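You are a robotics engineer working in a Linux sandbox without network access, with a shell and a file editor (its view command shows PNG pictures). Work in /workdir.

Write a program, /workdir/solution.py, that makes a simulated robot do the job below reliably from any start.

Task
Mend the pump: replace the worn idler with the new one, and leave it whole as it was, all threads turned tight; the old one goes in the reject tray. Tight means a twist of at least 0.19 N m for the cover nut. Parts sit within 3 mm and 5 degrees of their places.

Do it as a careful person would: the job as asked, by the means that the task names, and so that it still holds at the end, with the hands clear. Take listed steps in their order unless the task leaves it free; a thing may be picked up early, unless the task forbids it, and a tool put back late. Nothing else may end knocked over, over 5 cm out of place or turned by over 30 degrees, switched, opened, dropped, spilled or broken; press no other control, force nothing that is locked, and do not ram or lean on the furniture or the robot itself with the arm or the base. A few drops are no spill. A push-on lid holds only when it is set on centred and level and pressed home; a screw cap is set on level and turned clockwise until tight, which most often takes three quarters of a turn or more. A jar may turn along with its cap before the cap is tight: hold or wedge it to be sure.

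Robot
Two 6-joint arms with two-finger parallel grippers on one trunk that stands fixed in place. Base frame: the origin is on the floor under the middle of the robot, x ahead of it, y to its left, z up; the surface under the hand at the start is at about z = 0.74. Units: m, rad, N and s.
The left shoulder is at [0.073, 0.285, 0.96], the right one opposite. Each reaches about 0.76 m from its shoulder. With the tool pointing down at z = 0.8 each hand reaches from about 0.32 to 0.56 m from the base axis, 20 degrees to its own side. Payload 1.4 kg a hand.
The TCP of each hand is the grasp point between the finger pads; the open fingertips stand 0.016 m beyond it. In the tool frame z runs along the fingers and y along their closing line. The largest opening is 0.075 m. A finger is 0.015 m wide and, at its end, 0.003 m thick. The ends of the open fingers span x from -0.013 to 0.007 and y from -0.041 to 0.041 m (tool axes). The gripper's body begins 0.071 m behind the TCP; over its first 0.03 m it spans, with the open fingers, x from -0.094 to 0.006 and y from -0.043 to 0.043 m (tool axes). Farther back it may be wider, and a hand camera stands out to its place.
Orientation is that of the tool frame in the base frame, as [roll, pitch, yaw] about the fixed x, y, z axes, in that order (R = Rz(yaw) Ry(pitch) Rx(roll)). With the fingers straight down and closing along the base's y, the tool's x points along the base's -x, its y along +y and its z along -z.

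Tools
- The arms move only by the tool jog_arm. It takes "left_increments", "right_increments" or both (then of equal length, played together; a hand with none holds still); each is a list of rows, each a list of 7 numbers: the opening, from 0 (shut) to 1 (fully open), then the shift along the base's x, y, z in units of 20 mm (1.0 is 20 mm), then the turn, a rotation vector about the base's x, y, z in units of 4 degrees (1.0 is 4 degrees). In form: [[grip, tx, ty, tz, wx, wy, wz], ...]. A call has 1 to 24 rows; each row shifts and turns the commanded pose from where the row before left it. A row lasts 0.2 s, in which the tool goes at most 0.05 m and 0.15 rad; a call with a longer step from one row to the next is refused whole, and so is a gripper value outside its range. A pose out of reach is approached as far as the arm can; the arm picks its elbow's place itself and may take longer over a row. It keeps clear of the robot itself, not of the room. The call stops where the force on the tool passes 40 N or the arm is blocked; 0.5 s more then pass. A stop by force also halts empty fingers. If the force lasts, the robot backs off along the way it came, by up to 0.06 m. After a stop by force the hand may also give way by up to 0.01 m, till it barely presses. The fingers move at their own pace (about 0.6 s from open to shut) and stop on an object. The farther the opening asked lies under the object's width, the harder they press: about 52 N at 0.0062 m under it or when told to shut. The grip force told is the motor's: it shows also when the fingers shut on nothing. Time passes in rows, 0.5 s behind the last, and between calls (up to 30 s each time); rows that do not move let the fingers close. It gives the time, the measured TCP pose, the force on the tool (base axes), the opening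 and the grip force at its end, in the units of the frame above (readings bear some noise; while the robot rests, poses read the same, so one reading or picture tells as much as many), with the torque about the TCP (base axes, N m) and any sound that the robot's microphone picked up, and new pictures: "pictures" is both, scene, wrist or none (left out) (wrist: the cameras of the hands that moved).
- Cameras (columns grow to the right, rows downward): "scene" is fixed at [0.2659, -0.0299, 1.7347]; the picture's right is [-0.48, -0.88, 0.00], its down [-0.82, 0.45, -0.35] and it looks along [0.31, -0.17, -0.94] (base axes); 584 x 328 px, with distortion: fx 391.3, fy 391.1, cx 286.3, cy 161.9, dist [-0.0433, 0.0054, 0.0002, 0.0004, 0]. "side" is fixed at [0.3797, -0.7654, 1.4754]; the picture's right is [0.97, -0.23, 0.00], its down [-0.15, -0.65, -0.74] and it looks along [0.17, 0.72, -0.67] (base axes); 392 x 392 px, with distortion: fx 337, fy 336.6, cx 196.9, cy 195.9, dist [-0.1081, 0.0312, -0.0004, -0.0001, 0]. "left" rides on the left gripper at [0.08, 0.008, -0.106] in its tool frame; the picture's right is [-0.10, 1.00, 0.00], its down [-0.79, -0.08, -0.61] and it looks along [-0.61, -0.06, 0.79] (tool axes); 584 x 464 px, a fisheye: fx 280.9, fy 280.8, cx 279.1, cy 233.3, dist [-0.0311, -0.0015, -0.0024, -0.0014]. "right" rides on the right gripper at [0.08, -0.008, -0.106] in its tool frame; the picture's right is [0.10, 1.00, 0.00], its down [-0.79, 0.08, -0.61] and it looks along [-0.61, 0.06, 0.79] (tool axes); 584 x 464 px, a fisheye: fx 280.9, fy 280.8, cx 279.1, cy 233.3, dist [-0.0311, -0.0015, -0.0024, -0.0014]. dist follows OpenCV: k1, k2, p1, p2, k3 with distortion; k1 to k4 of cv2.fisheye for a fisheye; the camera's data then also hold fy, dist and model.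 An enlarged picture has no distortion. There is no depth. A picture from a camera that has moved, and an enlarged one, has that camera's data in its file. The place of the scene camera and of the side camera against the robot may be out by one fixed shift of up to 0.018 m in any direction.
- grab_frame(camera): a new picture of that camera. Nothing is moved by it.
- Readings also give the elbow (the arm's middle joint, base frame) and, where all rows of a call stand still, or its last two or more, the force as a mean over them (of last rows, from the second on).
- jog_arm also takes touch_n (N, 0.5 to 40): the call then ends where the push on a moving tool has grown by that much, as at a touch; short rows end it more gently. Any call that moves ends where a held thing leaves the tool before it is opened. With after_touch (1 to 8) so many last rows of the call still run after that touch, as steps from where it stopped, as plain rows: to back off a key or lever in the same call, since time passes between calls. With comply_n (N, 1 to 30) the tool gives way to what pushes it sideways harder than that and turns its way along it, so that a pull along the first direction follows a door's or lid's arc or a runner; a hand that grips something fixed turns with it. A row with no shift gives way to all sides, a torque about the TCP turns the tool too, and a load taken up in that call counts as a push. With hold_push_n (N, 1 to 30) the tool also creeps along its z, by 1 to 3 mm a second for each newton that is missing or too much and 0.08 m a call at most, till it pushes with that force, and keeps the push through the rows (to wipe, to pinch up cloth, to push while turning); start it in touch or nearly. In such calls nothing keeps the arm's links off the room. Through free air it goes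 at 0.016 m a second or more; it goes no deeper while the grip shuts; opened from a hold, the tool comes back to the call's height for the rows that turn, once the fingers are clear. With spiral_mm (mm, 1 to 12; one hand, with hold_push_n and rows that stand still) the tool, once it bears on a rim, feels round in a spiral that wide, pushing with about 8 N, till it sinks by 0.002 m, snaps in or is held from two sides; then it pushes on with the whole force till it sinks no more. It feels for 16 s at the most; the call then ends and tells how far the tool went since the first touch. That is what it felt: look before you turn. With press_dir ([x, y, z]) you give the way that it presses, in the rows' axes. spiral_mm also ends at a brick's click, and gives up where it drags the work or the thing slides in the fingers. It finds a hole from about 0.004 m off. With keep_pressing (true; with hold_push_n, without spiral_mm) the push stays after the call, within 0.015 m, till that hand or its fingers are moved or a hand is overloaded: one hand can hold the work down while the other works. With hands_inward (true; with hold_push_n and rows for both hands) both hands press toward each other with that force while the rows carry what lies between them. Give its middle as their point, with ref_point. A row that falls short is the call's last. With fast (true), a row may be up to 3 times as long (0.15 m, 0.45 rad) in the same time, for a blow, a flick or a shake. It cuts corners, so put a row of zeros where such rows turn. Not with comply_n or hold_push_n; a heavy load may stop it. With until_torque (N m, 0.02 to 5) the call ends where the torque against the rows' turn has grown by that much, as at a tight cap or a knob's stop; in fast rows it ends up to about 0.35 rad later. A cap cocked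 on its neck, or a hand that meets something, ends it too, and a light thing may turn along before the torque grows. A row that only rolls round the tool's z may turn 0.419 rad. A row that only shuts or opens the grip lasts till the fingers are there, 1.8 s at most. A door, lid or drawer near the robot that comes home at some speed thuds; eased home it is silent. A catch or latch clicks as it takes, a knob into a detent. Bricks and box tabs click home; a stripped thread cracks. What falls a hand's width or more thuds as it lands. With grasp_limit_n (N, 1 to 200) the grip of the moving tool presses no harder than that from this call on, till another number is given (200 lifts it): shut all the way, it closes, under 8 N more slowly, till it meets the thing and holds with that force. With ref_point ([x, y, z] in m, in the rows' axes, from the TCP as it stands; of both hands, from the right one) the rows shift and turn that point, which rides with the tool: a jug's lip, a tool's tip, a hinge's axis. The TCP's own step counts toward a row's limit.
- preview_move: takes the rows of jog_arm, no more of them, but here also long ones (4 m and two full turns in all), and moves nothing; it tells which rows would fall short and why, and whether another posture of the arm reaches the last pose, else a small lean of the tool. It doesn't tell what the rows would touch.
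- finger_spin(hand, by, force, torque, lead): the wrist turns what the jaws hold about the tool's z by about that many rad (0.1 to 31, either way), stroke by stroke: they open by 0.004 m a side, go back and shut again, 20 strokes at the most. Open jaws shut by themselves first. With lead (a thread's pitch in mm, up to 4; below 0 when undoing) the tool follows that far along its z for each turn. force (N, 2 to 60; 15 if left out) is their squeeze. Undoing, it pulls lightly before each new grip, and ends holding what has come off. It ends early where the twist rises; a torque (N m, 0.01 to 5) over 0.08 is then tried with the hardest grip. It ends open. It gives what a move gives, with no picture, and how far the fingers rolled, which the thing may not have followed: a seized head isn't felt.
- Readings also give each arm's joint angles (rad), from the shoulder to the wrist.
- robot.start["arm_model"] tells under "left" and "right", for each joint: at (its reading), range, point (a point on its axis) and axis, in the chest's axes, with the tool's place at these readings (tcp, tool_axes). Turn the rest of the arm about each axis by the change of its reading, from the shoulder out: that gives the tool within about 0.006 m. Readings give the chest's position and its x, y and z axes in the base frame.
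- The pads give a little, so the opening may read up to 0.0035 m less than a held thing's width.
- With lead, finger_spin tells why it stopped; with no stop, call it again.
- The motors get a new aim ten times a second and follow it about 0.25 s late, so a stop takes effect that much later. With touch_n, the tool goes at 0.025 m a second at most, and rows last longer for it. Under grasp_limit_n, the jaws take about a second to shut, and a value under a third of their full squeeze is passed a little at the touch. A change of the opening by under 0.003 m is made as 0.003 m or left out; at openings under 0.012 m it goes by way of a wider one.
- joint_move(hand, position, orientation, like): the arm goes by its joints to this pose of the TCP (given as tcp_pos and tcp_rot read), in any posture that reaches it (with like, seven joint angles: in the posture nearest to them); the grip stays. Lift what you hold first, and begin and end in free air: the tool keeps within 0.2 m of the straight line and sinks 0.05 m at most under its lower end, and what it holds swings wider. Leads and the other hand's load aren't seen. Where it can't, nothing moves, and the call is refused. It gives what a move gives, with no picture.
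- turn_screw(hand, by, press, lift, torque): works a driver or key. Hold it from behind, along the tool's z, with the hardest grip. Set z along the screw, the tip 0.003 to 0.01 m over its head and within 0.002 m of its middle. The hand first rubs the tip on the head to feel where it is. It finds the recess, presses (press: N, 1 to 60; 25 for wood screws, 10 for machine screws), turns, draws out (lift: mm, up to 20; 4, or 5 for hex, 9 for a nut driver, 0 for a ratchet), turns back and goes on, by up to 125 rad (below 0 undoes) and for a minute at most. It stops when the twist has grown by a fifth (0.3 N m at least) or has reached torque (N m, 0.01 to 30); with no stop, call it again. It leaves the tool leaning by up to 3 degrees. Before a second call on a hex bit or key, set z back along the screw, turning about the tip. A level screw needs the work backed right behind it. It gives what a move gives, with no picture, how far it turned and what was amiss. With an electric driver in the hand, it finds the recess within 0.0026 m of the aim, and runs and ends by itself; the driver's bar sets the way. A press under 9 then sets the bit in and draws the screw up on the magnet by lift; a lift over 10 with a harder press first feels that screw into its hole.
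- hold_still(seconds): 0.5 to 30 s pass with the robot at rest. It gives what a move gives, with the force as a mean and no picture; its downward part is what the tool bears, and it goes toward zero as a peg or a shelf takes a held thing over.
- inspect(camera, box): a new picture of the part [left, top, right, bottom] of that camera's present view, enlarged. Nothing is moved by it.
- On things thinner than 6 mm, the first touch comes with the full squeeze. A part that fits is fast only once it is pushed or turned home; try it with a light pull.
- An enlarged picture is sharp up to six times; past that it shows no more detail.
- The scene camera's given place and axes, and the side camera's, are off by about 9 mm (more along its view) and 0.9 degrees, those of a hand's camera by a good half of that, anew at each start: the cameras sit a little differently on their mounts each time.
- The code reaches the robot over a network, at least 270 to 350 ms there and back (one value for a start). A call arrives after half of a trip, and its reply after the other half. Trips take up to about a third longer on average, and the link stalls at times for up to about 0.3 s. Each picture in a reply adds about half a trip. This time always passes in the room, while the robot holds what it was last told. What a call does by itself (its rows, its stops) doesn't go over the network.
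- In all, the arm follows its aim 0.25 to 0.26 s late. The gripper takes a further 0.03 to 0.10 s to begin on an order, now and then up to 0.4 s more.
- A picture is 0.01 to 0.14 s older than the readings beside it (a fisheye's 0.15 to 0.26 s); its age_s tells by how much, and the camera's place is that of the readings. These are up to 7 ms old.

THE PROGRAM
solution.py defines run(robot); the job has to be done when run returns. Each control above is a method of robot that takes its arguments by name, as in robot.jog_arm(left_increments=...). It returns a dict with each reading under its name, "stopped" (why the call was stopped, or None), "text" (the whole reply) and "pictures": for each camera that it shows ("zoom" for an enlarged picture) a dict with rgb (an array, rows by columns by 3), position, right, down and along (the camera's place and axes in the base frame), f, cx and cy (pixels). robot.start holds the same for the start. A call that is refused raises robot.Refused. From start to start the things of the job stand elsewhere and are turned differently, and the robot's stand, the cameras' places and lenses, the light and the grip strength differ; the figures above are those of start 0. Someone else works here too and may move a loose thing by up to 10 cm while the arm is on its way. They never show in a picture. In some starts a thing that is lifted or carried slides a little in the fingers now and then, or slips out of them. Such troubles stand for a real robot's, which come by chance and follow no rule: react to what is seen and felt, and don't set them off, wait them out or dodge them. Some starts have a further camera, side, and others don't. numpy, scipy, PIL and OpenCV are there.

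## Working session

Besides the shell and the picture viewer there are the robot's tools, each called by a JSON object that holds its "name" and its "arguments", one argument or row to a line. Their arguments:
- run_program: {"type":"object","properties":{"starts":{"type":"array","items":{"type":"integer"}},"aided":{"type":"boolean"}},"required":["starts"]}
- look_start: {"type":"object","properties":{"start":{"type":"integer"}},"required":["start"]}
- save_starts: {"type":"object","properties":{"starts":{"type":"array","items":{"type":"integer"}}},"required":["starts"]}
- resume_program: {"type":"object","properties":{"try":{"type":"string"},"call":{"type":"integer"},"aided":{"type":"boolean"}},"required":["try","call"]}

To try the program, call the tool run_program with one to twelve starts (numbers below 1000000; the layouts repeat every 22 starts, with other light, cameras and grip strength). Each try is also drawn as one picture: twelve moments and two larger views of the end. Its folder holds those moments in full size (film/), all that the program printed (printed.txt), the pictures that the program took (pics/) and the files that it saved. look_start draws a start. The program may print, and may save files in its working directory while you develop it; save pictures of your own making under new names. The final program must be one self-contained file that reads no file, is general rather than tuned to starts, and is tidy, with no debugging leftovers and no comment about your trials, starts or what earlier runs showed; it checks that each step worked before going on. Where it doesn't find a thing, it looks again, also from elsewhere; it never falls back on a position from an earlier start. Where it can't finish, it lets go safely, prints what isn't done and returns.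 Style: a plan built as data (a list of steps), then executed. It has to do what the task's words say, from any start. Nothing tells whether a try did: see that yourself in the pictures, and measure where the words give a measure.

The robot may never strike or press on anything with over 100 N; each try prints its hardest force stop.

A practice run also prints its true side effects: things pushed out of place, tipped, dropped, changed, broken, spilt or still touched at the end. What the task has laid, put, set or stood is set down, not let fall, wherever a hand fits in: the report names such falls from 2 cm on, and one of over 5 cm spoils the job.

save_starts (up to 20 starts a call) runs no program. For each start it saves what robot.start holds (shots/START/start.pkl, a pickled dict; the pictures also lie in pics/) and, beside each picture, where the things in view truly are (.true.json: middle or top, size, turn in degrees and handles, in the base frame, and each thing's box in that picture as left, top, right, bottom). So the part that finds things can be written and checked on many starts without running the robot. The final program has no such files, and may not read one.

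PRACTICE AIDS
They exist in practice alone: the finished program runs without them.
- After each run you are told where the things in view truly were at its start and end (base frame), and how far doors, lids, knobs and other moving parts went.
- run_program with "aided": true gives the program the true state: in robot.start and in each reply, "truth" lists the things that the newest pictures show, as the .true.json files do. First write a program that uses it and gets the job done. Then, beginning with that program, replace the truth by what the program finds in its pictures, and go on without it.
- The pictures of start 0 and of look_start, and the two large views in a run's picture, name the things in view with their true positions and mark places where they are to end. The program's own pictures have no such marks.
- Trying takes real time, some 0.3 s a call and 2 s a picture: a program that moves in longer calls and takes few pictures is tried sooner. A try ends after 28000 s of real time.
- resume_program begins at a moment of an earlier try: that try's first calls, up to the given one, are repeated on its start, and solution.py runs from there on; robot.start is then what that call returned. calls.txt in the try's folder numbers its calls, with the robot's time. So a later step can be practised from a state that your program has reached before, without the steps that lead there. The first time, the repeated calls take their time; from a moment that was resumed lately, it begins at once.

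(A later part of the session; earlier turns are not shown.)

```bash
cd /workdir && cat src/c_vision.py
```

```text
# ---------------------------------------------------------------- seeing

RAY_STEPS = np.r_[0.7, 1.3, 2, 3, np.arange(4.5, 100, 2), np.arange(100, 330, 4)] * MM


def grid(span, cell, height=0.0):
    """A square of points round the origin: rows run along y, columns along x."""
    x, y = np.meshgrid(*[np.arange(-span, span + 1) * cell] * 2)
    return np.stack([x, y, np.full_like(x, height)], -1)


class View:
    """A picture with its lens. `camera` is the camera's pose as the robot gives it."""

    def __init__(self, picture):
        self.rgb = np.asarray(picture["rgb"])
        self.focal = np.array([picture["f"], picture.get("fy", picture["f"])])
        self.centre = np.array([picture["cx"], picture["cy"]])
        self.fisheye = picture["dist"] if picture.get("model") == "fisheye" else None
        axes = np.c_[picture["right"], picture["down"], picture["along"]]
        self.camera = pose(Rotation.from_matrix(axes).as_matrix(), picture["position"])
        self.size = np.array(self.rgb.shape[1::-1])
        self.blurred = {}

    def pixels(self, points):
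        """Where points, given in the camera's frame, show."""
        if self.fisheye is None:
            return points[..., :2] / np.maximum(points[..., 2:], 1e-3) * self.focal + self.centre
        r = np.maximum(norm(points[..., :2], axis=-1, keepdims=True), 1e-9)
        t = np.minimum(np.arctan2(r, points[..., 2:]), 1.5)
        bent = t * (1 + sum(k * t ** (2 * i + 2) for i, k in enumerate(self.fisheye)))
        return points[..., :2] / r * bent * self.focal + self.centre

    def smooth(self, sigma):
        if sigma not in self.blurred:
            self.blurred[sigma] = cv2.GaussianBlur(16 * np.sqrt(self.rgb.astype(np.float32) + 10), (0, 0), sigma)
        return self.blurred[sigma]

    def sample(self, pixels, sigma):
        pixels = pixels.astype(np.float32)
        return cv2.remap(self.smooth(sigma), pixels[..., 0], pixels[..., 1], cv2.INTER_CUBIC,
                         borderMode=cv2.BORDER_REPLICATE)

    def colour(self, points):
        """The mean colour at some points."""
        columns, rows = np.clip(self.pixels(points), 0, self.size - 1).astype(int).T
        return self.rgb[rows, columns].mean(0)

    def from_above(self, frame, span, cell, height=0.0):
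        """The picture of a level grid over the origin of `frame`."""
        pixels = self.pixels(apply(frame, grid(span, cell, height)))
        return self.sample(pixels, max(0.5, round(0.4 * cell * self.focal[0] / norm(frame[:3, 3]), 1)))

    def project(self, frame, points, directions):
        """Pixels and unit normals of edge points."""
        pixels = self.pixels(apply(frame, points))
        along = self.pixels(apply(frame, points + 0.1 * MM * directions)) - pixels
        along /= np.maximum(norm(along, axis=1, keepdims=True), 1e-9)
        return pixels, np.c_[along[:, 1], -along[:, 0]]

    def nearest_edges(self, pixels, normals, reach, sigma):
        """For each pixel, the distance along its normal to the likeliest edge, and that edge's contrast."""
        steps = np.arange(-2.5 * reach - 2, 2.5 * reach + 2.01, 0.5)
        profile = self.sample(pixels[:, None] + normals[:, None] * steps[:, None], sigma)
        slope, steps = norm(profile[:, 2:] - profile[:, :-2], axis=2), steps[2:-2]
        before, here, after = slope[:, :-2], slope[:, 1:-1], slope[:, 2:]
        merit = ((here > before) & (here >= after)) * np.sqrt(here) * np.exp(-0.5 * (steps / reach) ** 2)
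        best = np.arange(len(pixels)), merit.argmax(1)
        bend = np.minimum(before[best] - 2 * here[best] + after[best], -1e-6)
        offsets = steps[best[1]] + np.clip(0.25 * (before[best] - after[best]) / bend, -0.5, 0.5)
        return offsets, np.where(merit[best] > 0, here[best], 0)


class Match:
    """The pose of a thing in the camera's frame, with the share and the number of its edge points that were seen."""

    def __init__(self, frame, support=0.0, count=0):
        self.frame, self.support, self.count = frame, support, count


def placed(bodies, frame):
    """Bodies are pairs of a shape and its pose; this gives them in another frame."""
    return [(shape, frame @ place) for shape, place in bodies]


def edges_of(bodies, eye):
    """The edge points of bodies and their directions."""
    outlines = [(shape.outline(apply(inv(place), eye)), place) for shape, place in bodies]
    return (np.vstack([apply(place, points) for (points, _), place in outlines]),
            np.vstack([directions @ place[:3, :3].T for (_, directions), place in outlines]))


def unhidden(points, eye, bodies):
    """Which points can be seen from `eye` past some bodies."""
    distance = norm(eye - points, axis=1)[:, None]
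    share = np.minimum(RAY_STEPS, distance - 50 * MM) / distance
    rays = (points[:, None] + share[..., None] * (eye - points)[:, None]).reshape(-1, 3)
    hidden = np.zeros(len(rays), bool)
    for shape, place in bodies:
        hidden |= shape.holds(apply(inv(place), rays), -0.25 * MM)
    return ~hidden.reshape(len(points), len(RAY_STEPS)).any(1)


def in_sight(view, bodies, others, spare=0):
    """The edges of `bodies` that neither they nor `others` hide. All are in the camera's frame."""
    eye = np.zeros(3)
    points, directions = edges_of(bodies, eye)
    pixels = view.pixels(points)
    shown = ((pixels > 3 - spare) & (pixels < view.size - 4 + spare)).all(1)
    shown[shown] = unhidden(points[shown], eye, [body for body in bodies if type(body[0]) is Shape] + others)
    return points[shown], directions[shown]


def edge_field(image):
    """Per pixel, the direction of the edge there as a doubled angle, with a length that nears one on clear edges."""
    gx, gy = (cv2.Sobel(image, -1, *order) / 8 for order in ((1, 0), (0, 1)))
    xx, yy, xy = (gx * gx).sum(2), (gy * gy).sum(2), (gx * gy).sum(2)
    return np.stack([xx - yy, 2 * xy], -1) / (np.sqrt(xx + yy)[..., None] + 2.5) ** 2


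def stencil(cells, normals, size):
    """The edge field that points with these normals would leave in a picture of that size."""
    out = np.zeros((size[1], size[0], 2), np.float32)
    doubled = np.c_[normals[:, 0] ** 2 - normals[:, 1] ** 2, 2 * normals[:, 0] * normals[:, 1]]
    np.add.at(out, (cells[:, 1], cells[:, 0]), doubled)
    return out


def search(view, bodies, frame, reach, cell, yaws, keep=1, allowed=None):
    """The likeliest poses of a group of bodies that stands level within `reach` of the origin of `frame`.

    `frame` is in the camera's frame. The poses are given in `frame`, at places that `allowed` does not rule out."""
    zenith = np.array([0, 0, 2.0])
    points, directions = edges_of(bodies, zenith)
    shown = unhidden(points, zenith, bodies)
    points, normals = points[shown], np.cross(directions[shown], [0, 0, 1])
    size, span = int(norm(points[:, :2], axis=1).max() / cell) + 2, int(reach / cell)
    levels = np.round(points[:, 2] / (3 * cell))
    fields = {level: edge_field(view.from_above(frame, size + span, cell, points[levels == level, 2].mean()))
              for level in set(levels)}
    scores = []
    for yaw in yaws:
        turn = rot([0, 0, yaw]).T
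        cells, turned = np.round((points @ turn)[:, :2] / cell).astype(int) + size, normals @ turn
        scores.append(sum(cv2.matchTemplate(field, stencil(cells[levels == level], turned[levels == level],
                                                           [2 * size + 1] * 2), cv2.TM_CCORR)
                          for level, field in fields.items()) / len(points))
    best, which, found = np.max(scores, 0), np.argmax(scores, 0), []
    if allowed:
        best[~allowed(grid(span, cell))] = -1
    while len(found) < keep and best.max() > -1:
        row, column = np.unravel_index(best.argmax(), best.shape)
        found.append(at((column - span) * cell / MM, (row - span) * cell / MM, 0, yaws[which[row, column]]))
        cv2.circle(best, (int(column), int(row)), size, -1, -1)
    return found


def sweep(view, bodies, others, frames, reach, cell=2, keep=1):
    """Slides each of the poses `frames` over the picture by up to `reach` pixels; returns the few that fit best."""
    span = int(reach / cell) + 1
    field = cv2.resize(edge_field(view.smooth(max(2, cell / 2.5))), None, fx=1 / cell, fy=1 / cell,
                       interpolation=cv2.INTER_AREA)
    field = np.pad(cv2.GaussianBlur(field, (0, 0), 0.6), [(2 * span + 2,) * 2] * 2 + [(0, 0)])
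    results = [(-np.inf, frames[0])]
    for frame in frames:
        points, directions = in_sight(view, placed(bodies, frame), others, reach)
        if len(points) >= 20:
            pixels, normals = view.project(HERE, points, directions)
            cells = np.floor((pixels + 0.5) / cell).astype(int) + span + 2
            low, high = cells.min(0), cells.max(0) + 1
            score = cv2.matchTemplate(field[low[1]:high[1] + 2 * span, low[0]:high[0] + 2 * span],
                                      stencil(cells - low, normals, high - low), cv2.TM_CCORR)
            shift = (np.array(np.unravel_index(score.argmax(), score.shape))[::-1] - span) * cell
            middle = points.mean(0)
            aim = middle + np.r_[shift / view.focal, 0] * middle[2]
            aim *= norm(middle) / norm(aim) * (aim[2] / norm(aim) / (middle[2] / norm(middle))) ** -1.5
            swing = rot(np.cross(middle / norm(middle), aim / norm(aim)))
            results.append((score.max() / len(points) ** 0.7, pose(swing, aim - swing @ middle) @ frame))
    return [frame for _, frame in sorted(results, key=lambda result: -result[0])[:keep]]


def refine(view, bodies, others, frame, slack, prior=None, reaches=(5, 3, 2, 1.5, 1.2)):
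    """Pulls a group of bodies onto the edges of the picture.

    `frame` is the group's pose in the camera's frame, and `slack` tells how far it may lie from `prior`: three
    shifts and three turns, in the group's own axes."""
    prior = frame if prior is None else prior
    stiffness = np.diag(0.5 / np.asarray(slack, float) ** 2)
    for stage, reach in enumerate(reaches):
        if stage % 2 == 0:
            points, directions = in_sight(view, placed(bodies, frame), others)
            points, directions = apply(inv(frame), points), directions @ frame[:3, :3]
        if len(points) < 20:
            return Match(frame)
        for _ in range(2):
            pixels, normals = view.project(frame, points, directions)
            offsets, contrast = view.nearest_edges(pixels, normals, reach, 1.6 if reach > 2 else 1.0)
            jacobian = np.stack([((view.pixels(apply(frame @ moved(HERE, 1e-5 * e), points)) - pixels)
                                  * normals).sum(1) / 1e-5 for e in np.eye(6)], 1)
            drift, step = gap(inv(frame) @ prior, HERE), np.zeros(6)
            for _ in range(4):
                weight = contrast / (contrast + 8) / (1 + ((offsets - jacobian @ step) / (0.4 * reach)) ** 2)
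                step = np.linalg.solve(jacobian.T @ (jacobian * weight[:, None]) + stiffness,
                                       jacobian.T @ (weight * offsets) - stiffness @ drift)
            frame = frame @ moved(HERE, step)
    found = (abs(offsets - jacobian @ step) < 1) & (contrast > 3)
    return Match(frame, found.mean(), found.sum())


def follow(view, bodies, others, guess, slack, reach):
    """Finds a group of bodies near a guessed pose, or up to `reach` pixels from it."""
    starts = guess, *sweep(view, bodies, others, [guess], reach)
    return max((refine(view, bodies, others, start, slack, guess) for start in starts), key=lambda match: match.count)


def grown(mask, cells):
    return cv2.dilate(mask.astype(np.uint8), cv2.getStructuringElement(cv2.MORPH_ELLIPSE, (2 * cells + 1,) * 2)) > 0


class Bench:
    """A map of where the bench was last seen bare, and where something unknown stood on it."""

    CELL, SPAN = 5 * MM, 80

    def __init__(self):
        self.cells = grid(self.SPAN, self.CELL)
        self.bare = np.zeros(self.cells.shape[:2], bool)
        self.strange = self.bare.copy()

    def update(self, view, camera, known):
        points = apply(inv(camera), self.cells.reshape(-1, 3))
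        pixels = view.pixels(points)
        shown = ((pixels > 2) & (pixels < view.size - 3)).all(1) & (norm(pixels - view.centre, axis=1) < 270)
        shown &= norm(points, axis=1) < 2 * camera[2, 3]
        shown[shown] = unhidden(points[shown], np.zeros(3), known)
        shown = ~grown(~shown.reshape(self.bare.shape), 1)
        colour = view.from_above(inv(camera), self.SPAN, self.CELL)
        light = colour.sum(2)
        hue = colour / light[..., None]
        odd = ((norm(hue - np.median(hue[shown], 0), axis=2) > 0.022)
               | (abs(np.log(light / np.median(light[shown]))) > 0.3))
        self.bare[shown], self.strange[shown] = ~odd[shown], odd[shown]

    def lookup(self, layer, points):
        index = np.clip(np.round(points[..., :2] / self.CELL).astype(int) + self.SPAN, 0, 2 * self.SPAN)
        return layer[index[..., 1], index[..., 0]]

    def clearance(self, bodies):
        """For each cell, the distance to the nearest one that is not bare or that one of these bodies stands on."""
        free = self.bare.copy()
        for shape, place in bodies:
            free &= ~shape.holds(apply(inv(place), self.cells.reshape(-1, 3) + [0, 0, place[2, 3] + MM]),
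                                 self.CELL).reshape(free.shape)
        return cv2.distanceTransform(free.astype(np.uint8), cv2.DIST_L2, 5) * self.CELL
```

```bash
cd /workdir && cat src/d_arm.py
```

```text
# ---------------------------------------------------------------- the working arm

BENCH_Z = 0.74
JOINTS = [0, 1, 3, 4, 5, 6]
FULL_OPENING = 0.075
WIND_UP = np.array([0.011, 0, 0, 0, -0.025, 0.025])
ROW_SHIFT, ROW_TURN = 0.02, 4 * DEG
STILL = np.zeros(6)
MOUNT = pose(Rotation.from_euler("xyz", [-37.77, 0, 84.45], degrees=True).as_matrix(), [0.0788, -0.0082, -0.1052])


def read_pose(reply, side):
    return pose(Rotation.from_euler("xyz", reply[side + "_tcp_rot"]).as_matrix(), reply[side + "_tcp_pos"])


def pointing_down(lean):
    """The tool with its fingers down and its camera toward x, the wrist leaning toward the camera's side."""
    return pose(rot([np.pi, 0, 0]) @ rot([0, -lean, 0]))


def rows_for(step, opening, pace, turn=0.14):
    """Rows of jog_arm that make a step at up to `pace` metres and `turn` radians a row."""
    n = max(1, int(np.ceil(max(norm(step[:3]) / pace, norm(step[3:]) / turn))))
    grip = float(np.clip(opening / FULL_OPENING, 0, 1))
    return [[grip, *map(float, step[:3] / n / ROW_SHIFT), *map(float, step[3:] / n / ROW_TURN)]] * n


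class Chain:
    """The right arm's kinematics in the base frame."""

    def __init__(self, start):
        model = start["arm_model"]["right"]
        chest = pose(np.array(start["chest axes"]).T, start["chest position"])
        self.zero, self.limits = np.array(model["at"])[JOINTS], np.array(model["range"])[JOINTS]
        self.points = apply(chest, np.array(model["point"])[JOINTS])
        axes = np.array(model["axis"])[JOINTS] @ chest[:3, :3].T
        self.axes = axes / norm(axes, axis=1, keepdims=True)
        self.tool = chest @ pose(Rotation.from_matrix(np.array(model["tool_axes"]).T).as_matrix(), model["tcp"])

    def forward(self, angles):
        """The tool's pose and its Jacobian."""
        frame, points, axes = HERE, [], []
        for point, axis, angle in zip(self.points, self.axes, angles - self.zero):
            points.append(apply(frame, point))
            axes.append(frame[:3, :3] @ axis)
            turn = rot(axis * angle)
            frame = frame @ pose(turn, point - turn @ point)
        frame = frame @ self.tool
        return frame, np.vstack([np.cross(axes, frame[:3, 3] - np.array(points)).T, np.array(axes).T])

    def heading(self, point):
        """The direction from the shoulder to a point."""
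        return np.arctan2(point[1] - self.points[0, 1], point[0] - self.points[0, 0])

    def roll(self, tool):
        """About how far the wrist is rolled at a pose."""
        return wrap(np.pi + self.heading(tool[:3, 3]) - yaw_of(tool))

    def inverse(self, target):
        """The joint angles that put the tool at a pose, or None."""
        angles = np.array([self.heading(target[:3, 3]), 0.7, 1.3, 1.1, 1.57, self.roll(target)])
        for _ in range(14):
            frame, jacobian = self.forward(angles)
            error = gap(frame, target)
            if norm(error) < 2e-5:
                return angles
            step = np.linalg.solve(jacobian.T @ jacobian + 1e-6 * np.eye(6), jacobian.T @ error)
            angles = angles + step * min(1, 0.6 / norm(step))
        return None


class Arm:
    """The right arm, moved in the pump's frame.

    Its joints are not quite where they are read and its camera is not quite where it is said to be. Each sighting
    of the pump improves an estimate of these errors, and what is left over corrects the moves that follow."""

    SPREAD = np.r_[np.array([0.5, 0.7, 0.7, 3, 3, 3]) * DEG, 0.05, 0.05, 0.02, 0.3]

    def __init__(self, robot):
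        self.robot, self.chain = robot, Chain(robot.start)
        self.lens = View(robot.start["pictures"]["right"])
        self.mount = MOUNT
        self.opening = FULL_OPENING
        self.errors, self.first_guess = np.zeros(10), raised(HERE, BENCH_Z)
        self.sightings, self.leftover = [], HERE
        self.note(robot.start)

    def note(self, reply):
        self.reply, self.read = reply, read_pose(reply, "right")
        self.angles = np.array(reply["right_joint angles"])[JOINTS]
        self.width = reply["right_gripper_width"]

    def pump(self, errors=None):
        """The pump's pose in the base frame."""
        errors = self.errors if errors is None else errors
        return moved(self.first_guess, np.r_[errors[6:9], 0, 0, errors[9]])

    def model(self, read, angles, errors):
        bent = self.chain.forward(angles + errors[:6])[0] @ inv(self.chain.forward(angles)[0])
        return inv(self.pump(errors)) @ bent @ read

    @property
    def tool(self):
        """The tool's true pose in the pump's frame."""
        return self.leftover @ self.model(self.read, self.angles, self.errors)

    @property
    def camera(self):
        return self.tool @ self.mount

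    def sighted(self, tool):
        """Takes in the tool's pose as a picture of the pump shows it."""
        self.sightings = [s for s in self.sightings if abs(s[1] - self.angles).max() > 0.15][-9:]
        self.sightings.append((self.read, self.angles, tool))
        noise = np.repeat([1 * MM, 0.25 * DEG], 3)

        def misfit(errors):
            return np.concatenate([gap(self.model(read, angles, errors), seen) / noise
                                   for read, angles, seen in self.sightings] + [errors / self.SPREAD])

        now = misfit(self.errors)
        jacobian = np.stack([(misfit(self.errors + 1e-5 * e) - now) / 1e-5 for e in np.eye(10)], 1)
        self.errors = self.errors - np.linalg.lstsq(jacobian, now, rcond=None)[0]
        self.leftover = tool @ inv(self.model(self.read, self.angles, self.errors))

    def in_base(self, tool):
        return self.pump() @ inv(self.leftover) @ tool

    def room(self, tool):
        """How far, in radians, the joints stay from their ends at a pose, and the hand from the robot's trunk."""
        target = self.in_base(tool)
        angles = self.chain.inverse(target)
        if angles is None:
            return -1.0
        angles, (low, high) = angles - self.errors[:6], self.chain.limits.T
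        trunk = min(target[0, 3] - 0.27, (target @ self.mount)[0, 3] - 0.185)
        return min((angles - low).min(), (high - angles).min(), angles[2] - 0.45, 3 * trunk)

    def within_reach(self, tool):
        """A pose, drawn toward the shoulder as far as the arm needs to take it."""
        inward = apply(inv(self.in_base(HERE)), self.chain.points[0]) - tool[:3, 3]
        step = np.r_[inward[:2] / norm(inward[:2]), 0, 0, 0, 0] * 5 * MM
        for _ in range(12 if norm(inward[:2]) > 0.4 else 0):
            if self.room(tool) < 0.01:
                tool = moved(tool, step)
        return tool

    def joints_for(self, tool):
        """The joint readings at which the tool truly has a pose."""
        angles = self.chain.inverse(self.in_base(tool))
        if angles is None:
            raise Trouble("a pose is out of reach")
        return angles - self.errors[:6]

    def vantage(self, heading):
        """A pose from which the camera overlooks the bench in a direction from the shoulder."""
        place = np.r_[self.chain.points[0, :2] + 0.35 * np.array([np.cos(heading), np.sin(heading)]), BENCH_Z + 0.2]
        return inv(self.in_base(HERE)) @ pose(rot([0, 0, heading + np.pi]), place) @ pointing_down(-3 * DEG)

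    def rows(self, path, pace, turn=0.14):
        """The rows that lead through a list of joint angles."""
        poses = [self.chain.forward(angles)[0] for angles in path]
        return [row for a, b in zip(poses, poses[1:]) for row in rows_for(gap(a, b), self.opening, pace, turn)]

    def play(self, rows, **options):
        """Runs rows; tells why they were stopped, if they were."""
        for first in range(0, len(rows), 24):
            self.note(self.robot.jog_arm(right_increments=rows[first:first + 24], **options))
            if self.reply["stopped"]:
                break
        return self.reply["stopped"]

    def go(self, *tools, pace=0.025, **options):
        return self.play(self.rows([self.angles, *map(self.joints_for, tools)], pace), **options)

    def trace(self, tools, turn, **options):
        """Moves as from the first of these poses to the last, however far the tool stands off the first."""
        return self.play(self.rows([self.joints_for(tool) for tool in tools], 0.01, turn), **options)

    def arc(self, start, end):
        """Poses that lead from one to another by way of the joints, at an even change of height."""
        first, last = self.joints_for(start), self.joints_for(end)
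        path, frame = [], inv(self.in_base(HERE))
        for share in np.linspace(0, 1, int(abs(last - first).max() / 0.2) + 2)[1:]:
            tool = frame @ self.chain.forward(first + share * (last - first) + self.errors[:6])[0]
            path.append(raised(tool, start[2, 3] + share * (end[2, 3] - start[2, 3]) - tool[2, 3]))
        return path

    def settle(self, tool, **options):
        """Comes down on a pose, always from the same side, so that the joints' lag and play are always the same."""
        above = self.joints_for(raised(tool, 8 * MM))
        rows = (self.rows([self.angles, above + WIND_UP], 0.015) + self.rows([above + WIND_UP, above], 0.004)
                + self.rows([above, self.joints_for(tool)], 0.003))
        return self.play(rows + rows_for(STILL, self.opening, 1), **options)

    def grip(self, opening, **options):
        self.opening = opening
        self.play(rows_for(STILL, opening, 1), **options)

    def look(self, points, needed=None):
        """An enlarged picture of some points, given in the camera's frame; it leaves out none of those `needed`."""
        points = points if needed is None else np.vstack([points, needed])
        pixels = self.lens.pixels(points)
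        low, high = pixels.min(0), pixels.max(0)
        least = 55 * MM * self.lens.focal[0] / norm(points.mean(0))
        half = min(max((high - low).max() / 2 + 8, least), 170)
        middle = (low + high) / 2
        if needed is not None:
            pixels = self.lens.pixels(needed)
            middle = np.clip(middle, pixels.max(0) - half + 8, pixels.min(0) + half - 8)
        middle = np.clip(middle, half, self.lens.size - half)
        box = [int(v) for v in (*(middle - half), *(middle + half))]
        return self.taken(self.robot.inspect(camera="right", box=box)["pictures"]["zoom"])

    def look_round(self):
        return self.taken(self.robot.grab_frame(camera="right")["pictures"]["right"])

    def taken(self, picture):
        view = View(picture)
        self.read = view.camera @ inv(MOUNT)
        return view

    def calibrate(self):
        """Finds the camera's place on the hand from the outline of the open fingers; tells whether it did."""
        hand = Hand(self.width)
        body, frame = [(hand, HERE)], inv(MOUNT)
        view = self.look(apply(frame, hand.points))
        sight = frame[:3, 3] / norm(frame[:3, 3])
        frames = [pose(frame[:3, :3], frame[:3, 3] + sight * d * MM) for d in range(-18, 19, 3)]
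        start = pose(frame[:3, :3], sweep(view, body, [], frames, 50)[0][:3, 3])
        match = refine(view, body, [], start, [0.01] * 3 + [0.1 * DEG] * 3, reaches=(6, 4, 3, 2, 1.5, 1.2))
        if match.support > 0.75:
            self.mount = inv(match.frame)
        return match.support > 0.75
```

```bash
cd /workdir && sed -n 1,330p src/e_job.py
```

```text
# ---------------------------------------------------------------- the job

PITCH, THREAD = 1.25 * MM, 6.3 * MM
SNUG, TIGHT, AIMED_TWIST = 0.2, 0.3, 0.38
SQUEEZE = 60
LEANS = {10 * DEG: 0, 0: 0.15, 20 * DEG: 0.4, 30 * DEG: 1.5, 40 * DEG: 3}
YAWS = np.arange(24) * 15 * DEG
HEADINGS = np.array([15, -15, 45, 0, 30, -35]) * DEG
PAD = at(2.5, 0, -9)
PUMP_SLACK = [5 * MM] * 3 + [1 * DEG] * 3
KEYWAY_SLACK = [1 * MM, 1 * MM, 1e-5, 1e-4, 1e-4, 15 * DEG]
WIDE_SLACK = [30 * MM] * 3 + [6 * DEG] * 3


class Astray(Trouble):
    """A thing is not where it was thought to be."""

    def __init__(self, part, how):
        super().__init__(f"the {part.name} {how}")
        self.part = part


class Part:
    """A thing and where it is. Lengths are given in millimetres.

    The fingers take it at the height `hold`, where it is `width` across. Going down to its seat, it first meets the
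    pump when its underside is at the height `entry`."""

    def __init__(self, name, shape, seat=None, hold=0, width=0, entry=0, seated=True):
        self.name, self.shape, self.seat = name, shape, seat
        self.hold, self.width, self.entry = hold * MM, width * MM, entry * MM
        self.opening = min(self.width + 20 * MM, FULL_OPENING)
        self.seated, self.place = seated, seat if seated else None

    def grip(self, yaw, lean):
        """The tool's pose in the part's frame."""
        return raised(at(yaw=yaw), self.hold) @ pointing_down(lean) @ PAD

    def turns(self):
        """The turns that leave the part as it is."""
        return YAWS if self.shape is NUT else np.arange(12) * TOOTH if self.shape is IDLER else [0]

    def slack(self, across, up, tilt, turn):
        return [across * MM, across * MM, up * MM, tilt * DEG, tilt * DEG, (turn if self.shape.period else 1e-3) * DEG]


class Job:
    def __init__(self, robot):
        self.robot, self.arm, self.bench = robot, Arm(robot), Bench()
        self.parts = {part.name: part for part in (
            Part("housing", BASE, HERE),
            Part("driving gear", DRIVE, at(-AXLE_X, 0, FLOOR_Z)),
            Part("tray", TRAY, seated=False),
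            Part("pulley", PULLEY, at(-AXLE_X, 0, PULLEY_Z), 9.5, 51, SHAFT_TOP_Z),
            Part("first nut", NUT, at(STUD_X, 0, COVER_TOP_Z), 15, 25, STUD_TOP_Z),
            Part("second nut", NUT, at(-STUD_X, 0, COVER_TOP_Z), 15, 25, STUD_TOP_Z),
            Part("cover", COVER, at(0, 0, DECK_Z), 11, 57.5, SHAFT_TOP_Z),
            Part("worn idler", IDLER, at(AXLE_X, 0, FLOOR_Z, TOOTH / 2), 30, 13, DECK_Z),
            Part("new idler", IDLER, at(AXLE_X, 0, FLOOR_Z, TOOTH / 2), 30, 13, DECK_Z, seated=False))}
        self.held, self.in_hand = None, None

    # ------------------------------------------------------------ looking

    def bodies(self, *but):
        """All that is known to stand on the bench or to sit in the pump."""
        return [(part.shape, part.place) for part in self.parts.values()
                if part.place is not None and part not in but]

    def in_the_way(self, *but):
        """All that may hide something, in the camera's frame."""
        hand = [(Hand(self.arm.width), HERE)]
        if self.held and self.held not in but:
            hand.append((self.held.shape, self.in_hand))
        return placed(self.bodies(*but), inv(self.arm.camera)) + placed(hand, inv(self.arm.mount))

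    def landmarks(self, *but):
        return [part for part in self.parts.values()
                if part.seated and part.shape not in (IDLER, DRIVE) and part not in (self.held, *but)]

    def see(self, loose=None):
        """Looks at the pump, but for a `loose` part of it, and at what the hand holds. Returns the picture."""
        arm = self.arm
        near = self.in_hand if self.held else None if loose is None else inv(arm.tool) @ loose.place
        needed = None if near is None else apply(inv(arm.mount) @ near, (self.held or loose).shape.points)
        view = arm.look(apply(inv(arm.camera), BASE.points), needed)
        if self.held and (self.held.shape is not IDLER or self.carried()[2, 3] > DECK_Z * MM):
            self.see_held(view)
        fixed = self.landmarks(loose)
        bodies, others, guess = [(p.shape, p.place) for p in fixed], self.in_the_way(*fixed), inv(arm.camera)
        match = follow(view, bodies, others, guess, PUMP_SLACK, 24)
        if match.support < 0.75:
            match = max(match, self.seek(view, bodies, others, guess), key=lambda m: m.count)
        if match.support < 0.6 or match.count < 80:
            raise Trouble("the pump does not look as it should")
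        arm.sighted(inv(arm.mount @ match.frame))
        return view

    @staticmethod
    def seek(view, bodies, others, guess):
        """Finds the pump in a picture where its pose is only roughly known."""
        frames = [pose(guess[:3, :3], guess[:3, 3] * scale) @ at(yaw=yaw * DEG)
                  for scale in (0.94, 0.97, 1, 1.03, 1.06) for yaw in (-6, -3, 0, 3, 6)]
        match = refine(view, bodies, others, sweep(view, bodies, others, frames, 90)[0], WIDE_SLACK,
                       reaches=(8, 6, 4, 3, 2, 1.5, 1.2))
        return follow(view, bodies, others, match.frame, WIDE_SLACK, 10)

    def see_held(self, view):
        """Finds how the part sits in the fingers."""
        part, arm = self.held, self.arm
        body, others, guess = [(part.shape, HERE)], self.in_the_way(part), inv(arm.mount) @ self.in_hand
        slack = part.slack(2, 2, 2, 2)
        match = follow(view, body, others, guess, slack, 40)
        if match.support > 0.55:
            self.in_hand = arm.mount @ match.frame
        return match

    def examine(self, part, guess, reach=25 * MM):
        """Looks closely for a part that stands near a pose, and notes where it is. Tells whether it is there."""
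        arm, shape = self.arm, part.shape
        size = shape.high[0] + reach
        view = arm.look(apply(inv(arm.camera) @ guess, np.vstack([grid(1, size, z).reshape(-1, 3)
                                                                  for z in (0, shape.high[2])])))
        frame, body, others = inv(arm.camera) @ guess, [(shape, HERE)], self.in_the_way(part)
        yaws = [0] if shape in (NUT, PULLEY) else np.arange(-15, 15, 2) * DEG
        slack = part.slack(10, 4, 0.7, 10 if len(yaws) > 1 else 1e-3)
        starts = frame, frame @ search(view, body, frame, reach, max(0.5 * MM, shape.high[0] / 80), yaws)[0]
        match = max((follow(view, body, others, start, slack, 10) for start in starts), key=lambda m: m.count)
        if match.support < 0.5 or match.count < 40:
            return False
        if shape is IDLER:
            red, green, _ = view.colour(apply(match.frame, ring(0, 3, 40)[:, :3] * MM))
            if (red > 1.28 * green) != (part.name == "worn idler"):
                return False
        if shape is PULLEY:
            keyway = max((refine(view, [(KEYWAY, HERE)], others, match.frame @ at(yaw=yaw), KEYWAY_SLACK)
                          for yaw in YAWS), key=lambda m: m.count)
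            match.frame = match.frame @ at(yaw=yaw_of(inv(match.frame) @ keyway.frame))
        seen = arm.camera @ match.frame
        top = apply(seen, np.array([0, 0, part.hold]))
        part.place = pose(rot([0, 0, yaw_of(seen)]), top - [0, 0, part.hold])
        return True

    def overlook(self, heading):
        """Maps the bench in a direction from the shoulder. Returns the picture."""
        arm = self.arm
        if not self.held:
            arm.opening = FULL_OPENING
        self.travel(arm.vantage(heading))
        try:
            self.see()
        except Trouble:
            pass
        view = arm.look_round()
        self.bench.update(view, arm.camera, self.in_the_way())
        return view

    def spot(self, part, view):
        """Tries the likeliest places of a part in an overview. Tells whether it is at one of them."""
        shape, strange = part.shape, grown(self.bench.strange, 3)

        def possible(points):
            taken = [norm(points - other.place[:3, 3], axis=-1) < 20 * MM for other in self.parts.values()
                     if other.place is not None and other.shape is not TRAY]
            return self.bench.lookup(strange, points) & ~np.any(taken, 0)

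        yaws = [0] if shape in (NUT, PULLEY) else np.arange(0, shape.period, 5 * DEG)
        guesses = search(view, [(shape, HERE)], inv(self.arm.camera), 0.36, max(1.2 * MM, shape.high[0] / 28), yaws, 3,
                         possible)
        return any(self.examine(part, guess, 12 * MM) for guess in guesses)

    def find(self, part):
        """Looks for a loose part from one place after another, first toward where it was."""
        headings = list(HEADINGS)
        if part.place is not None:
            headings.insert(0, self.heading(part.place))
        part.place, part.seated = None, False
        if not any(self.spot(part, self.overlook(heading)) for heading in headings):
            raise Trouble(f"the {part.name} is nowhere to be seen")

    def heading(self, place):
        return self.arm.chain.heading(self.arm.in_base(place)[:3, 3])

    def unrolled(self, place):
        """The yaw that the hand has over a place when its wrist is not rolled."""
        return self.arm.chain.roll(self.arm.in_base(pose(pointing_down(0)[:3, :3], place[:3, 3])))

    # ------------------------------------------------------------ choosing poses

    def strain(self, tool, part, opening):
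        """How badly a pose suits the hand: infinite where it is out of reach or would hit something."""
        room = min(self.arm.room(tool), self.arm.room(raised(tool, max(part.entry + 45 * MM - tool[2, 3], 0.03))))
        if room < 0.04:
            return np.inf
        points = apply(tool, Hand(opening).hull())
        points = points[points[:, 2] < 105 * MM]
        local = [(shape, apply(inv(place), points)) for shape, place in self.bodies(part)]
        hits = [any(shape.holds(p, margin * MM).any() for shape, p in local) for margin in (2.5, 6, 12)]
        if hits[0] or points[:, 2].min() < -3 * MM:
            return np.inf
        away = (points[:, 2] < 80 * MM) & (norm(points[:, :2] - tool[:2, 3], axis=1) > part.shape.high[0] + 30 * MM)
        return (1.5 * hits[1] + 0.4 * hits[2] + 5 * max(0, 0.15 - room)
                + 2 * self.bench.lookup(self.bench.strange, points[away]).any())

    def easiest(self, options, part, bound=np.inf, known=None):
        """Of (cost, tool pose, item), the one that suits best, with its strain added; None if none is under bound."""
        known = {} if known is None else known
        chain, frame = self.arm.chain, self.arm.in_base(HERE)
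        rolled = [(cost + 0.1 * roll ** 2, tool, item) for cost, tool, item in options
                  for roll in [chain.roll(frame @ tool)] if abs(roll) < 2.1]
        best = None
        for cost, tool, item in sorted(rolled, key=lambda option: option[0]):
            if cost >= bound:
                break
            key = tuple(tool.round(4).flat)
            if key not in known:
                known[key] = self.strain(tool, part, part.opening)
            cost += known[key]
            if cost < bound:
                best, bound = (cost, tool, item), cost
        return best

    def choose_grip(self, part, goals):
        """The grip that suits best both for taking a part and for bringing it to one of `goals`: (cost, pose)."""
        yaws = [0, np.pi] if part.shape is COVER else YAWS
        options = [(cost, part.place @ part.grip(yaw, lean), part.grip(yaw, lean))
                   for lean, cost in LEANS.items() for yaw in yaws]
        best, bound, known = None, np.inf, {}
        while take := self.easiest(options, part, bound, known):
            options = [option for option in options if option[2] is not take[2]]
            bring = self.easiest([(cost, goal @ take[2], None) for cost, goal in goals], part, bound - take[0], known)
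            if bring:
                best, bound = take[2], take[0] + bring[0]
        if best is None:
            raise Trouble(f"there is no way to grip the {part.name}")
        return best

    def choose_goal(self, goals):
        """The one of `goals` to which the held part is best brought."""
        best = self.easiest([(cost, goal @ inv(self.in_hand), goal) for cost, goal in goals], self.held)
        if best is None:
            raise Trouble(f"the {self.held.name} cannot be brought to its place")
        return best[2]

    def free_spots(self, part):
        """Bare places on the bench, the cheaper the more room they leave and the easier they are to reach."""
        clearance = self.bench.clearance(self.bodies(part))
        outline = part.shape.hull()[::3]
        frame, shoulder = self.arm.in_base(HERE), self.arm.chain.points[0]
        spots = []
        for place in self.bench.cells[::3, ::3][clearance[::3, ::3] > 30 * MM]:
            there = apply(frame, place)
            cost = 3 * norm(place) + 15 * max(0, norm((there - shoulder)[:2]) - 0.43) + 30 * max(0, 0.32 - there[0])
            for yaw in np.arange(8) * TURN / 8 if part.shape is COVER else [0]:
                spot = pose(rot([0, 0, yaw]), place)
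                room = self.bench.lookup(clearance, apply(spot, outline)).min()
                if room > 15 * MM and cost < 2:
                    spots.append((cost + 30 * max(0, 55 * MM - room), spot))
        spots = sorted(spots, key=lambda spot: spot[0])[:80 if part.shape is COVER else 8]
        return [(cost - spots[0][0], spot @ at(yaw=yaw)) for cost, spot in spots
                for yaw in ([0] if part.shape is COVER else YAWS)]

    def tray_spots(self):
        """Places in the tray; the far ones are reached by setting the part down on its rim."""
        tray = self.parts["tray"].place
        out = self.heading(tray) - yaw_of(self.arm.in_base(HERE))
        spots = []
        for x, y in (0, 0), (22, 0), (-22, 0), (22, 10), (22, -10), (-22, 10), (-22, -10):
            for tilt in np.array([0, 10, 20, 30]) * DEG:
                place = apply(tray, np.array([x, y, 4 + 21 * np.sin(tilt)]) * MM)
                tipped = pose(rot(tilt * np.array([np.sin(out), -np.cos(out), 0])), place)
                spots += [(np.hypot(x, y) / 100 + 3 * tilt, tipped @ at(yaw=yaw)) for yaw in YAWS]
        return spots

    def stroke(self, nut, leans=(10 * DEG, 15 * DEG, 20 * DEG)):
        """The lean with which the hand can turn a nut farthest, and the two ends of that turn."""
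        yaws, choices = self.unrolled(nut.seat) + np.arange(-110, 111, 10) * DEG, []
        for lean in leans:
            fits = [self.strain(nut.seat @ nut.grip(yaw, lean), nut, nut.opening) < 1.5 for yaw in yaws]
            choices += [(min(b - a, 18) - lean / (2 * DEG) - abs(a + b - 22) / 100, lean, yaws[a], yaws[b])
                        for a in range(len(yaws)) for b in range(a + 4, min(a + 19, len(yaws))) if all(fits[a:b + 1])]
        if not choices:
            raise Trouble(f"there is no way to turn the {nut.name}")
        return max(choices)[1:]

    # ------------------------------------------------------------ moving

    def travel(self, tool):
        """Goes up, across and down to a pose, high enough to clear all that is known."""
        arm = self.arm
        start, points = arm.tool, Hand(max(arm.opening, arm.width)).hull()
        if self.held:
            points = np.vstack([points, apply(self.in_hand, self.held.shape.hull())])
        for height in np.array([50, 62, 75, 90, 110]) * MM:
            up, over = (arm.within_reach(raised(end, max(0, height - apply(end, points)[:, 2].min())))
                        for end in (start, tool))
            path = arm.arc(up, over)
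            steps = [moved(a, share * gap(a, b)) for a, b in zip([up] + path, path) for share in np.arange(8) / 8]
            swept = np.vstack([apply(raised(step, -10 * MM), points) for step in steps])
            swept = swept[swept[:, 2] < 0.1]
            if not (any(shape.holds(apply(inv(place), swept), 12 * MM).any() for shape, place in self.bodies())
                    or self.bench.lookup(self.bench.strange, swept[swept[:, 2] < 75 * MM]).any()):
                break
        self.check(arm.go(up, *path, raised(tool, min(over[2, 3] - tool[2, 3], 10 * MM)), tool, pace=0.02))

    def check(self, stopped=None):
        """Makes sure that a move ran through and that the hand still holds what it held."""
        if self.held and self.arm.width < self.held.width - 5 * MM:
            part, self.held = self.held, None
            part.place = at(*(self.arm.tool[:2, 3] / MM))
            raise Astray(part, "left the fingers")
        if stopped:
            raise Trouble(f"the arm was stopped: {stopped}")

    def locate(self, part):
        """Finds a part anew from close by."""
        if part.seated or part is self.held:
            self.see()
        elif not self.examine(part, part.place):
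            raise Astray(part, "has been moved")

    def steer(self, part, aim, allowed):
        """Brings the tool to the pose that `aim` gives, looking at the part again after each move."""
        arm = self.arm
        for attempt in range(9):
            step = gap(arm.tool, aim())
            miss = norm(np.r_[step[:2], step[2] / 2, step[3:] * part.shape.high[0] * 0.7])
            if attempt and miss < allowed * (1 + max(0, attempt - 2) / 4):
                return
            self.check(arm.settle(moved(arm.tool, step * (0.7 if attempt and miss < 3 * MM else 1))))
            self.locate(part)
```

```bash
cd /workdir && sed -n 330,660p src/e_job.py
```

```text
            self.locate(part)
        raise Trouble(f"the hand does not come to rest at the {part.name}")

    def shut(self, part):
        """Closes the fingers on a part that is between them."""
        arm = self.arm
        arm.grip(0, grasp_limit_n=SQUEEZE)
        if abs(arm.width - part.width) > 3 * MM:
            arm.grip(part.opening)
            raise Astray(part, "is not between the fingers")
        self.held, self.in_hand = part, inv(arm.tool) @ part.place
        self.in_hand[1, 3] = -(self.in_hand[:3, 2] * part.hold)[1]
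        part.place = None

    def let_go(self, place):
        part, self.held = self.held, None
        part.place = place
        self.arm.grip(part.opening)

    def leave(self, place):
        """Lets the held part go and lifts the fingers clear of it."""
        part = self.held
        self.let_go(place)
        self.check(self.arm.go(raised(self.arm.tool, part.shape.high[2] - part.hold + 20 * MM), pace=0.006))

    def take(self, part, grip):
        """Comes down over a part and grips it."""
        arm = self.arm
        arm.opening = part.opening
        hover = part.shape.high[2] - part.hold + 18 * MM
        self.travel(raised(part.place @ grip, hover + 10 * MM))
        self.locate(part)
        self.steer(part, lambda: raised(part.place @ grip, hover), 3 * MM)
        self.steer(part, lambda: raised(part.place @ grip, 4 * MM), 1.2 * MM)
        self.check(arm.go(raised(arm.tool, (part.place @ grip)[2, 3] - arm.tool[2, 3]), pace=0.003))
        self.shut(part)

    def carried(self):
        """The pose of the held part."""
        return self.arm.tool @ self.in_hand

    def lift(self):
        """Draws the held part straight up, clear of the pump if it sits in it."""
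        part, arm = self.held, self.arm
        top = raised(arm.tool, part.entry + 8 * MM - self.carried()[2, 3] if part.seated else 15 * MM)
        part.seated = False
        for force in 25, 32, 39:
            stopped = arm.go(top, pace=0.004, touch_n=force)
            self.check()
            if not stopped:
                return
        raise Trouble(f"the {part.name} does not come off")

    def pick(self, part, goals):
        """Takes up a part, unless it is in the hand already."""
        if self.held is not part:
            self.take(part, self.choose_grip(part, goals))
            self.lift()

    def set_down(self, goal):
        """Lowers the held part till it stands, lets go and looks whether it stays."""
        part, arm = self.held, self.arm
        self.travel(raised(goal, 12 * MM) @ inv(self.in_hand))
        for _ in range(6):
            before = arm.tool[2, 3]
            touched = arm.go(raised(arm.tool, -20 * MM), pace=0.002, touch_n=6)
            self.check()
            if touched and (before - arm.tool[2, 3] < 3 * MM or self.carried()[2, 3] < goal[2, 3]):
                break
        else:
            raise Trouble(f"the {part.name} finds nothing to stand on")
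        self.leave(pose(rot([0, 0, yaw_of(goal)]), goal[:3, 3] - [0, 0, part.shape.high[0] * np.sin(tilt_of(goal))]))
        self.locate(part)

    def insert(self, goal):
        """Lines the held part up over its seat and lowers it to `goal`; it pushes harder only while it is in line."""
        part, arm = self.held, self.arm

        def over(height):
            return raised(goal, height - goal[2, 3]) @ inv(self.in_hand)

        self.travel(over(part.entry + 15 * MM))
        self.see()
        for _ in range(4):
            self.steer(part, lambda: over(part.entry + 5 * MM), 0.6 * MM)
            for push in 7, 12, 18, 26:
                arm.go(raised(arm.tool, goal[2, 3] - 6 * MM - self.carried()[2, 3]), pace=0.003, touch_n=push)
                self.check()
                self.see()
                miss = gap(self.carried(), goal)
                if -miss[2] < 1.5 * MM:
                    return
                if norm(miss[:2]) > 1.5 * MM:
                    break
            self.check(arm.go(raised(arm.tool, part.entry + 8 * MM - self.carried()[2, 3]), pace=0.004))
            self.see()
        raise Trouble(f"the {part.name} does not go onto its seat")

    def gauge(self, part):
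        """Looks at a part that sits on the pump and notes how high it is. Returns its height over its seat."""
        view, arm = self.see(part), self.arm
        body, others, guess = [(part.shape, HERE)], self.in_the_way(part), inv(arm.camera) @ part.place
        slack = part.slack(0.1 if part.shape is NUT else 1, 10, 0.5, 3)
        match = max((refine(view, body, others, guess @ at(z=z), slack, guess) for z in (-1.5, 0, 1.5)),
                    key=lambda m: m.count)
        if match.support < 0.5:
            raise Astray(part, "does not sit on the pump")
        seen = arm.camera @ match.frame
        part.place = pose(rot([0, 0, yaw_of(seen)]), seen[:3, 3])
        return part.place[2, 3] - part.seat[2, 3]

    def turn(self, nut, lean, start, end, rate=0.14, **options):
        """Swings the hand round a nut's stud from one yaw to another; a gripped nut is led along its thread."""
        lead = PITCH / TURN if self.held else 0
        yaws = np.linspace(start, end, int(abs(end - start) / (0.96 * rate)) + 2)
        stopped = self.arm.trace([raised(nut.seat, lead * (yaw - start)) @ nut.grip(yaw, lean) for yaw in yaws], rate,
                                 **options)
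        self.check()
        return stopped

    def regrip(self, nut, lean, start, end):
        """Lets a nut go, swings the hand back and takes the nut again. Returns its height over its seat."""
        arm = self.arm
        self.let_go(raised(nut.seat, self.carried()[2, 3] - nut.seat[2, 3]))
        self.check(self.turn(nut, lean, start, end))
        for _ in range(4):
            height = self.gauge(nut)
            step = gap(arm.tool, nut.place @ nut.grip(end, lean))
            if norm(step[:3]) > 1.2 * MM:
                self.check(arm.go(moved(arm.tool, 0.7 * step), pace=0.003))
            if norm(step[:3]) < 3 * MM:
                break
        self.shut(nut)
        return height

    def twist(self):
        """The torque with which a held nut resists being turned down."""
        self.arm.play(rows_for(STILL, 0, 1) * 3)
        return self.arm.reply["right_moment"][2]

    def draw_tight(self, nut, lean):
        """Turns a snug nut on by small steps. Returns the greatest twist that it took."""
        greatest = 0
        for yaw in yaw_of(self.arm.tool) - 0.04 * np.arange(8):
            self.check(self.turn(nut, lean, yaw, yaw - 0.04))
            greatest = max(greatest, self.twist())
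            if greatest > AIMED_TWIST:
                break
        return greatest

    def comes_off(self):
        """Pulls lightly at the held nut; tells whether it left its stud."""
        for _ in range(2):
            self.arm.go(raised(self.arm.tool, 12 * MM), pace=0.003, touch_n=9)
            self.check()
            self.see()
            clear = self.carried()[2, 3] - self.held.seat[2, 3] - THREAD
            if not 0.6 * MM < clear < 3 * MM:
                break
        return clear > 1.5 * MM

    def read_drive(self):
        """Finds how the driving gear is turned, by its dark key and its teeth; idler and pulley go in to match."""
        drive, arm = self.parts["driving gear"], self.arm
        for side in self.unrolled(drive.seat) + np.array([55, -25, -100]) * DEG:
            self.travel(arm.within_reach(at(-AXLE_X, 0, 130, side) @ pointing_down(10 * DEG)))
            view = self.see()
            frames = [inv(arm.camera) @ drive.seat @ at(yaw=side + yaw * DEG) for yaw in range(-60, 61)]
            shades = [view.colour(apply(frame, KEY)).mean() for frame in frames]
            if min(shades) < 0.6 * np.median(shades):
                break
        else:
            raise Trouble("the key on the shaft is nowhere to be seen")
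        teeth_seen = refine(view, [(DRIVE, HERE)], self.in_the_way(drive), frames[np.argmin(shades)],
                            drive.slack(0.3, 0.3, 0.1, 5))
        yaw = yaw_of(arm.camera @ teeth_seen.frame)
        drive.place = drive.seat @ at(yaw=yaw)
        self.parts["pulley"].seat = at(-AXLE_X, 0, PULLEY_Z, yaw)
        self.parts["new idler"].seat = at(AXLE_X, 0, FLOOR_Z, TOOTH / 2 - yaw)

    # ------------------------------------------------------------ the steps of the plan

    def make_room(self):
        """Takes the left hand out of the right one's way."""
        step = np.r_[0, 0.33 - self.robot.start["left_tcp_pos"][1], 0, 0, 0, 0]
        if step[1] > 0:
            reply = self.robot.jog_arm(left_increments=rows_for(step, FULL_OPENING, 0.025))
            self.check(reply["stopped"])

    def find_pump(self):
        arm, calibrated = self.arm, False
        bodies = [(part.shape, part.place) for part in self.landmarks()]
        for heading in HEADINGS:
            self.check(arm.go(*arm.arc(arm.tool, arm.vantage(heading))))
            calibrated = calibrated or arm.calibrate()
            if not calibrated:
                continue
            ahead = at(*arm.tool[:2, 3] / MM)
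            guesses = search(arm.look_round(), bodies, inv(arm.camera) @ ahead, 0.3, 3 * MM, np.arange(72) * 5 * DEG, 3)
            for guess in guesses:
                frame = inv(arm.camera) @ ahead @ guess
                view = arm.look(apply(frame, 1.2 * BASE.points))
                hand = placed([(Hand(arm.width), HERE)], inv(arm.mount))
                match = max((self.seek(view, bodies, hand, frame @ at(yaw=yaw)) for yaw in (0, np.pi)),
                            key=lambda m: m.count)
                if match.support > 0.7 and match.count > 200:
                    seen = arm.in_base(arm.camera @ match.frame)
                    arm.first_guess = pose(rot([0, 0, yaw_of(seen)]), [*seen[:2, 3], BENCH_Z])
                    arm.sighted(inv(arm.mount @ match.frame))
                    return
        raise Trouble("the pump is nowhere to be seen")

    def survey(self):
        """Maps the bench and finds the new idler and the tray on it."""
        wanted = [self.parts["tray"], self.parts["new idler"]]
        for count, heading in enumerate(HEADINGS):
            if count < 3 or wanted:
                view = self.overlook(heading)
                wanted = [part for part in wanted if not self.spot(part, view)]
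        if wanted:
            raise Trouble(f"the {wanted[0].name} is nowhere to be seen")

    def park(self, part):
        """Stands a part on a free place of the bench."""
        goals = self.free_spots(part)
        self.pick(part, goals)
        self.set_down(self.choose_goal(goals))

    def unscrew(self, nut):
        """Turns a nut off its stud and keeps it in the hand."""
        if not nut.seated:
            return
        lean, first, last = self.stroke(nut)
        self.take(nut, nut.grip(first, lean))
        height = 0
        for _ in range(45):
            self.check(self.turn(nut, lean, first, last))
            if height > 4 * MM and self.comes_off():
                return self.lift()
            height = self.regrip(nut, lean, last, first)
        raise Trouble(f"the {nut.name} does not come off its stud")

    def discard(self, part):
        """Stands a part in the reject tray."""
        tray = self.parts["tray"]
        if part.place is not None and (abs((inv(tray.place) @ part.place)[:2, 3]) < TRAY.high[:2]).all():
            return
        self.pick(part, self.tray_spots())
        self.travel(self.arm.within_reach(raised(self.choose_goal(self.tray_spots()), 40 * MM) @ inv(self.in_hand)))
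        self.locate(tray)
        self.set_down(self.choose_goal(self.tray_spots()))

    def fit(self, part):
        """Puts a part on its seat in the pump."""
        goals = [(0, part.seat @ at(yaw=yaw)) for yaw in part.turns()]
        self.pick(part, goals)
        goal = self.choose_goal(goals)
        self.insert(goal)
        part.seated = True
        self.leave(goal)
        if self.gauge(part) > 1.5 * MM:
            raise Trouble(f"the {part.name} is not down on its seat")

    def start_on_stud(self, nut):
        """Sets a nut on its stud and turns it till the thread holds it."""
        top = raised(nut.seat, THREAD)
        self.pick(nut, [(0, top @ at(yaw=yaw)) for yaw in YAWS])
        for _ in range(4):
            grip = inv(self.in_hand)
            lean, first, last = self.stroke(nut, [np.pi - tilt_of(grip)])
            self.insert(top @ at(yaw=last - yaw_of(grip)))
            self.check(self.arm.go(raised(self.arm.tool, -2 * MM)))
            self.check(self.turn(nut, lean, last, first))
            if not self.comes_off():
                nut.seated = True
                self.leave(raised(nut.seat, self.carried()[2, 3] - nut.seat[2, 3]))
                return self.gauge(nut)
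        raise Trouble(f"the {nut.name} does not take its thread")

    def tighten(self, nut):
        """Turns a nut down till it is snug on the cover, and then on by small steps till it is tight."""
        lean, first, last = self.stroke(nut)
        self.take(nut, nut.grip(last, lean))
        height = self.carried()[2, 3] - nut.seat[2, 3]
        for _ in range(45):
            close = height < 1.3 * MM
            end, rate = (max(first + 0.3, last - 1.1), 0.05) if close else (first, 0.14)
            self.turn(nut, lean, last, end, rate, until_torque=SNUG)
            if close and (self.arm.reply["stopped"] or self.twist() > SNUG) and self.draw_tight(nut, lean) > TIGHT:
                self.leave(nut.seat)
                return self.gauge(nut)
            height = self.regrip(nut, lean, last + wrap(yaw_of(self.arm.tool) - last + 2) - 2, last)
        raise Trouble(f"the {nut.name} does not get tight")

    def stand_clear(self):
        self.travel(self.arm.vantage(HEADINGS[0]))

    def carry_out(self, action, *names):
        """Does one step; where a thing has gone astray, looks for it and begins the step again."""
        for _ in range(4):
            try:
                return action(self, *(self.parts[name] for name in names))
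            except Astray as astray:
                print(f"Looking again: {astray}.")
                self.find(astray.part)
        raise Trouble("things keep going astray")


PLAN = [
    (Job.make_room,),
    (Job.find_pump,),
    (Job.survey,),
    (Job.park, "pulley"),
    (Job.unscrew, "first nut"),
    (Job.park, "first nut"),
    (Job.unscrew, "second nut"),
    (Job.park, "second nut"),
    (Job.park, "cover"),
    (Job.discard, "worn idler"),
    (Job.read_drive,),
    (Job.fit, "new idler"),
    (Job.read_drive,),
    (Job.fit, "cover"),
    (Job.start_on_stud, "first nut"),
    (Job.start_on_stud, "second nut"),
    (Job.tighten, "first nut"),
    (Job.tighten, "second nut"),
    (Job.read_drive,),
    (Job.fit, "pulley"),
    (Job.stand_clear,),
]
```

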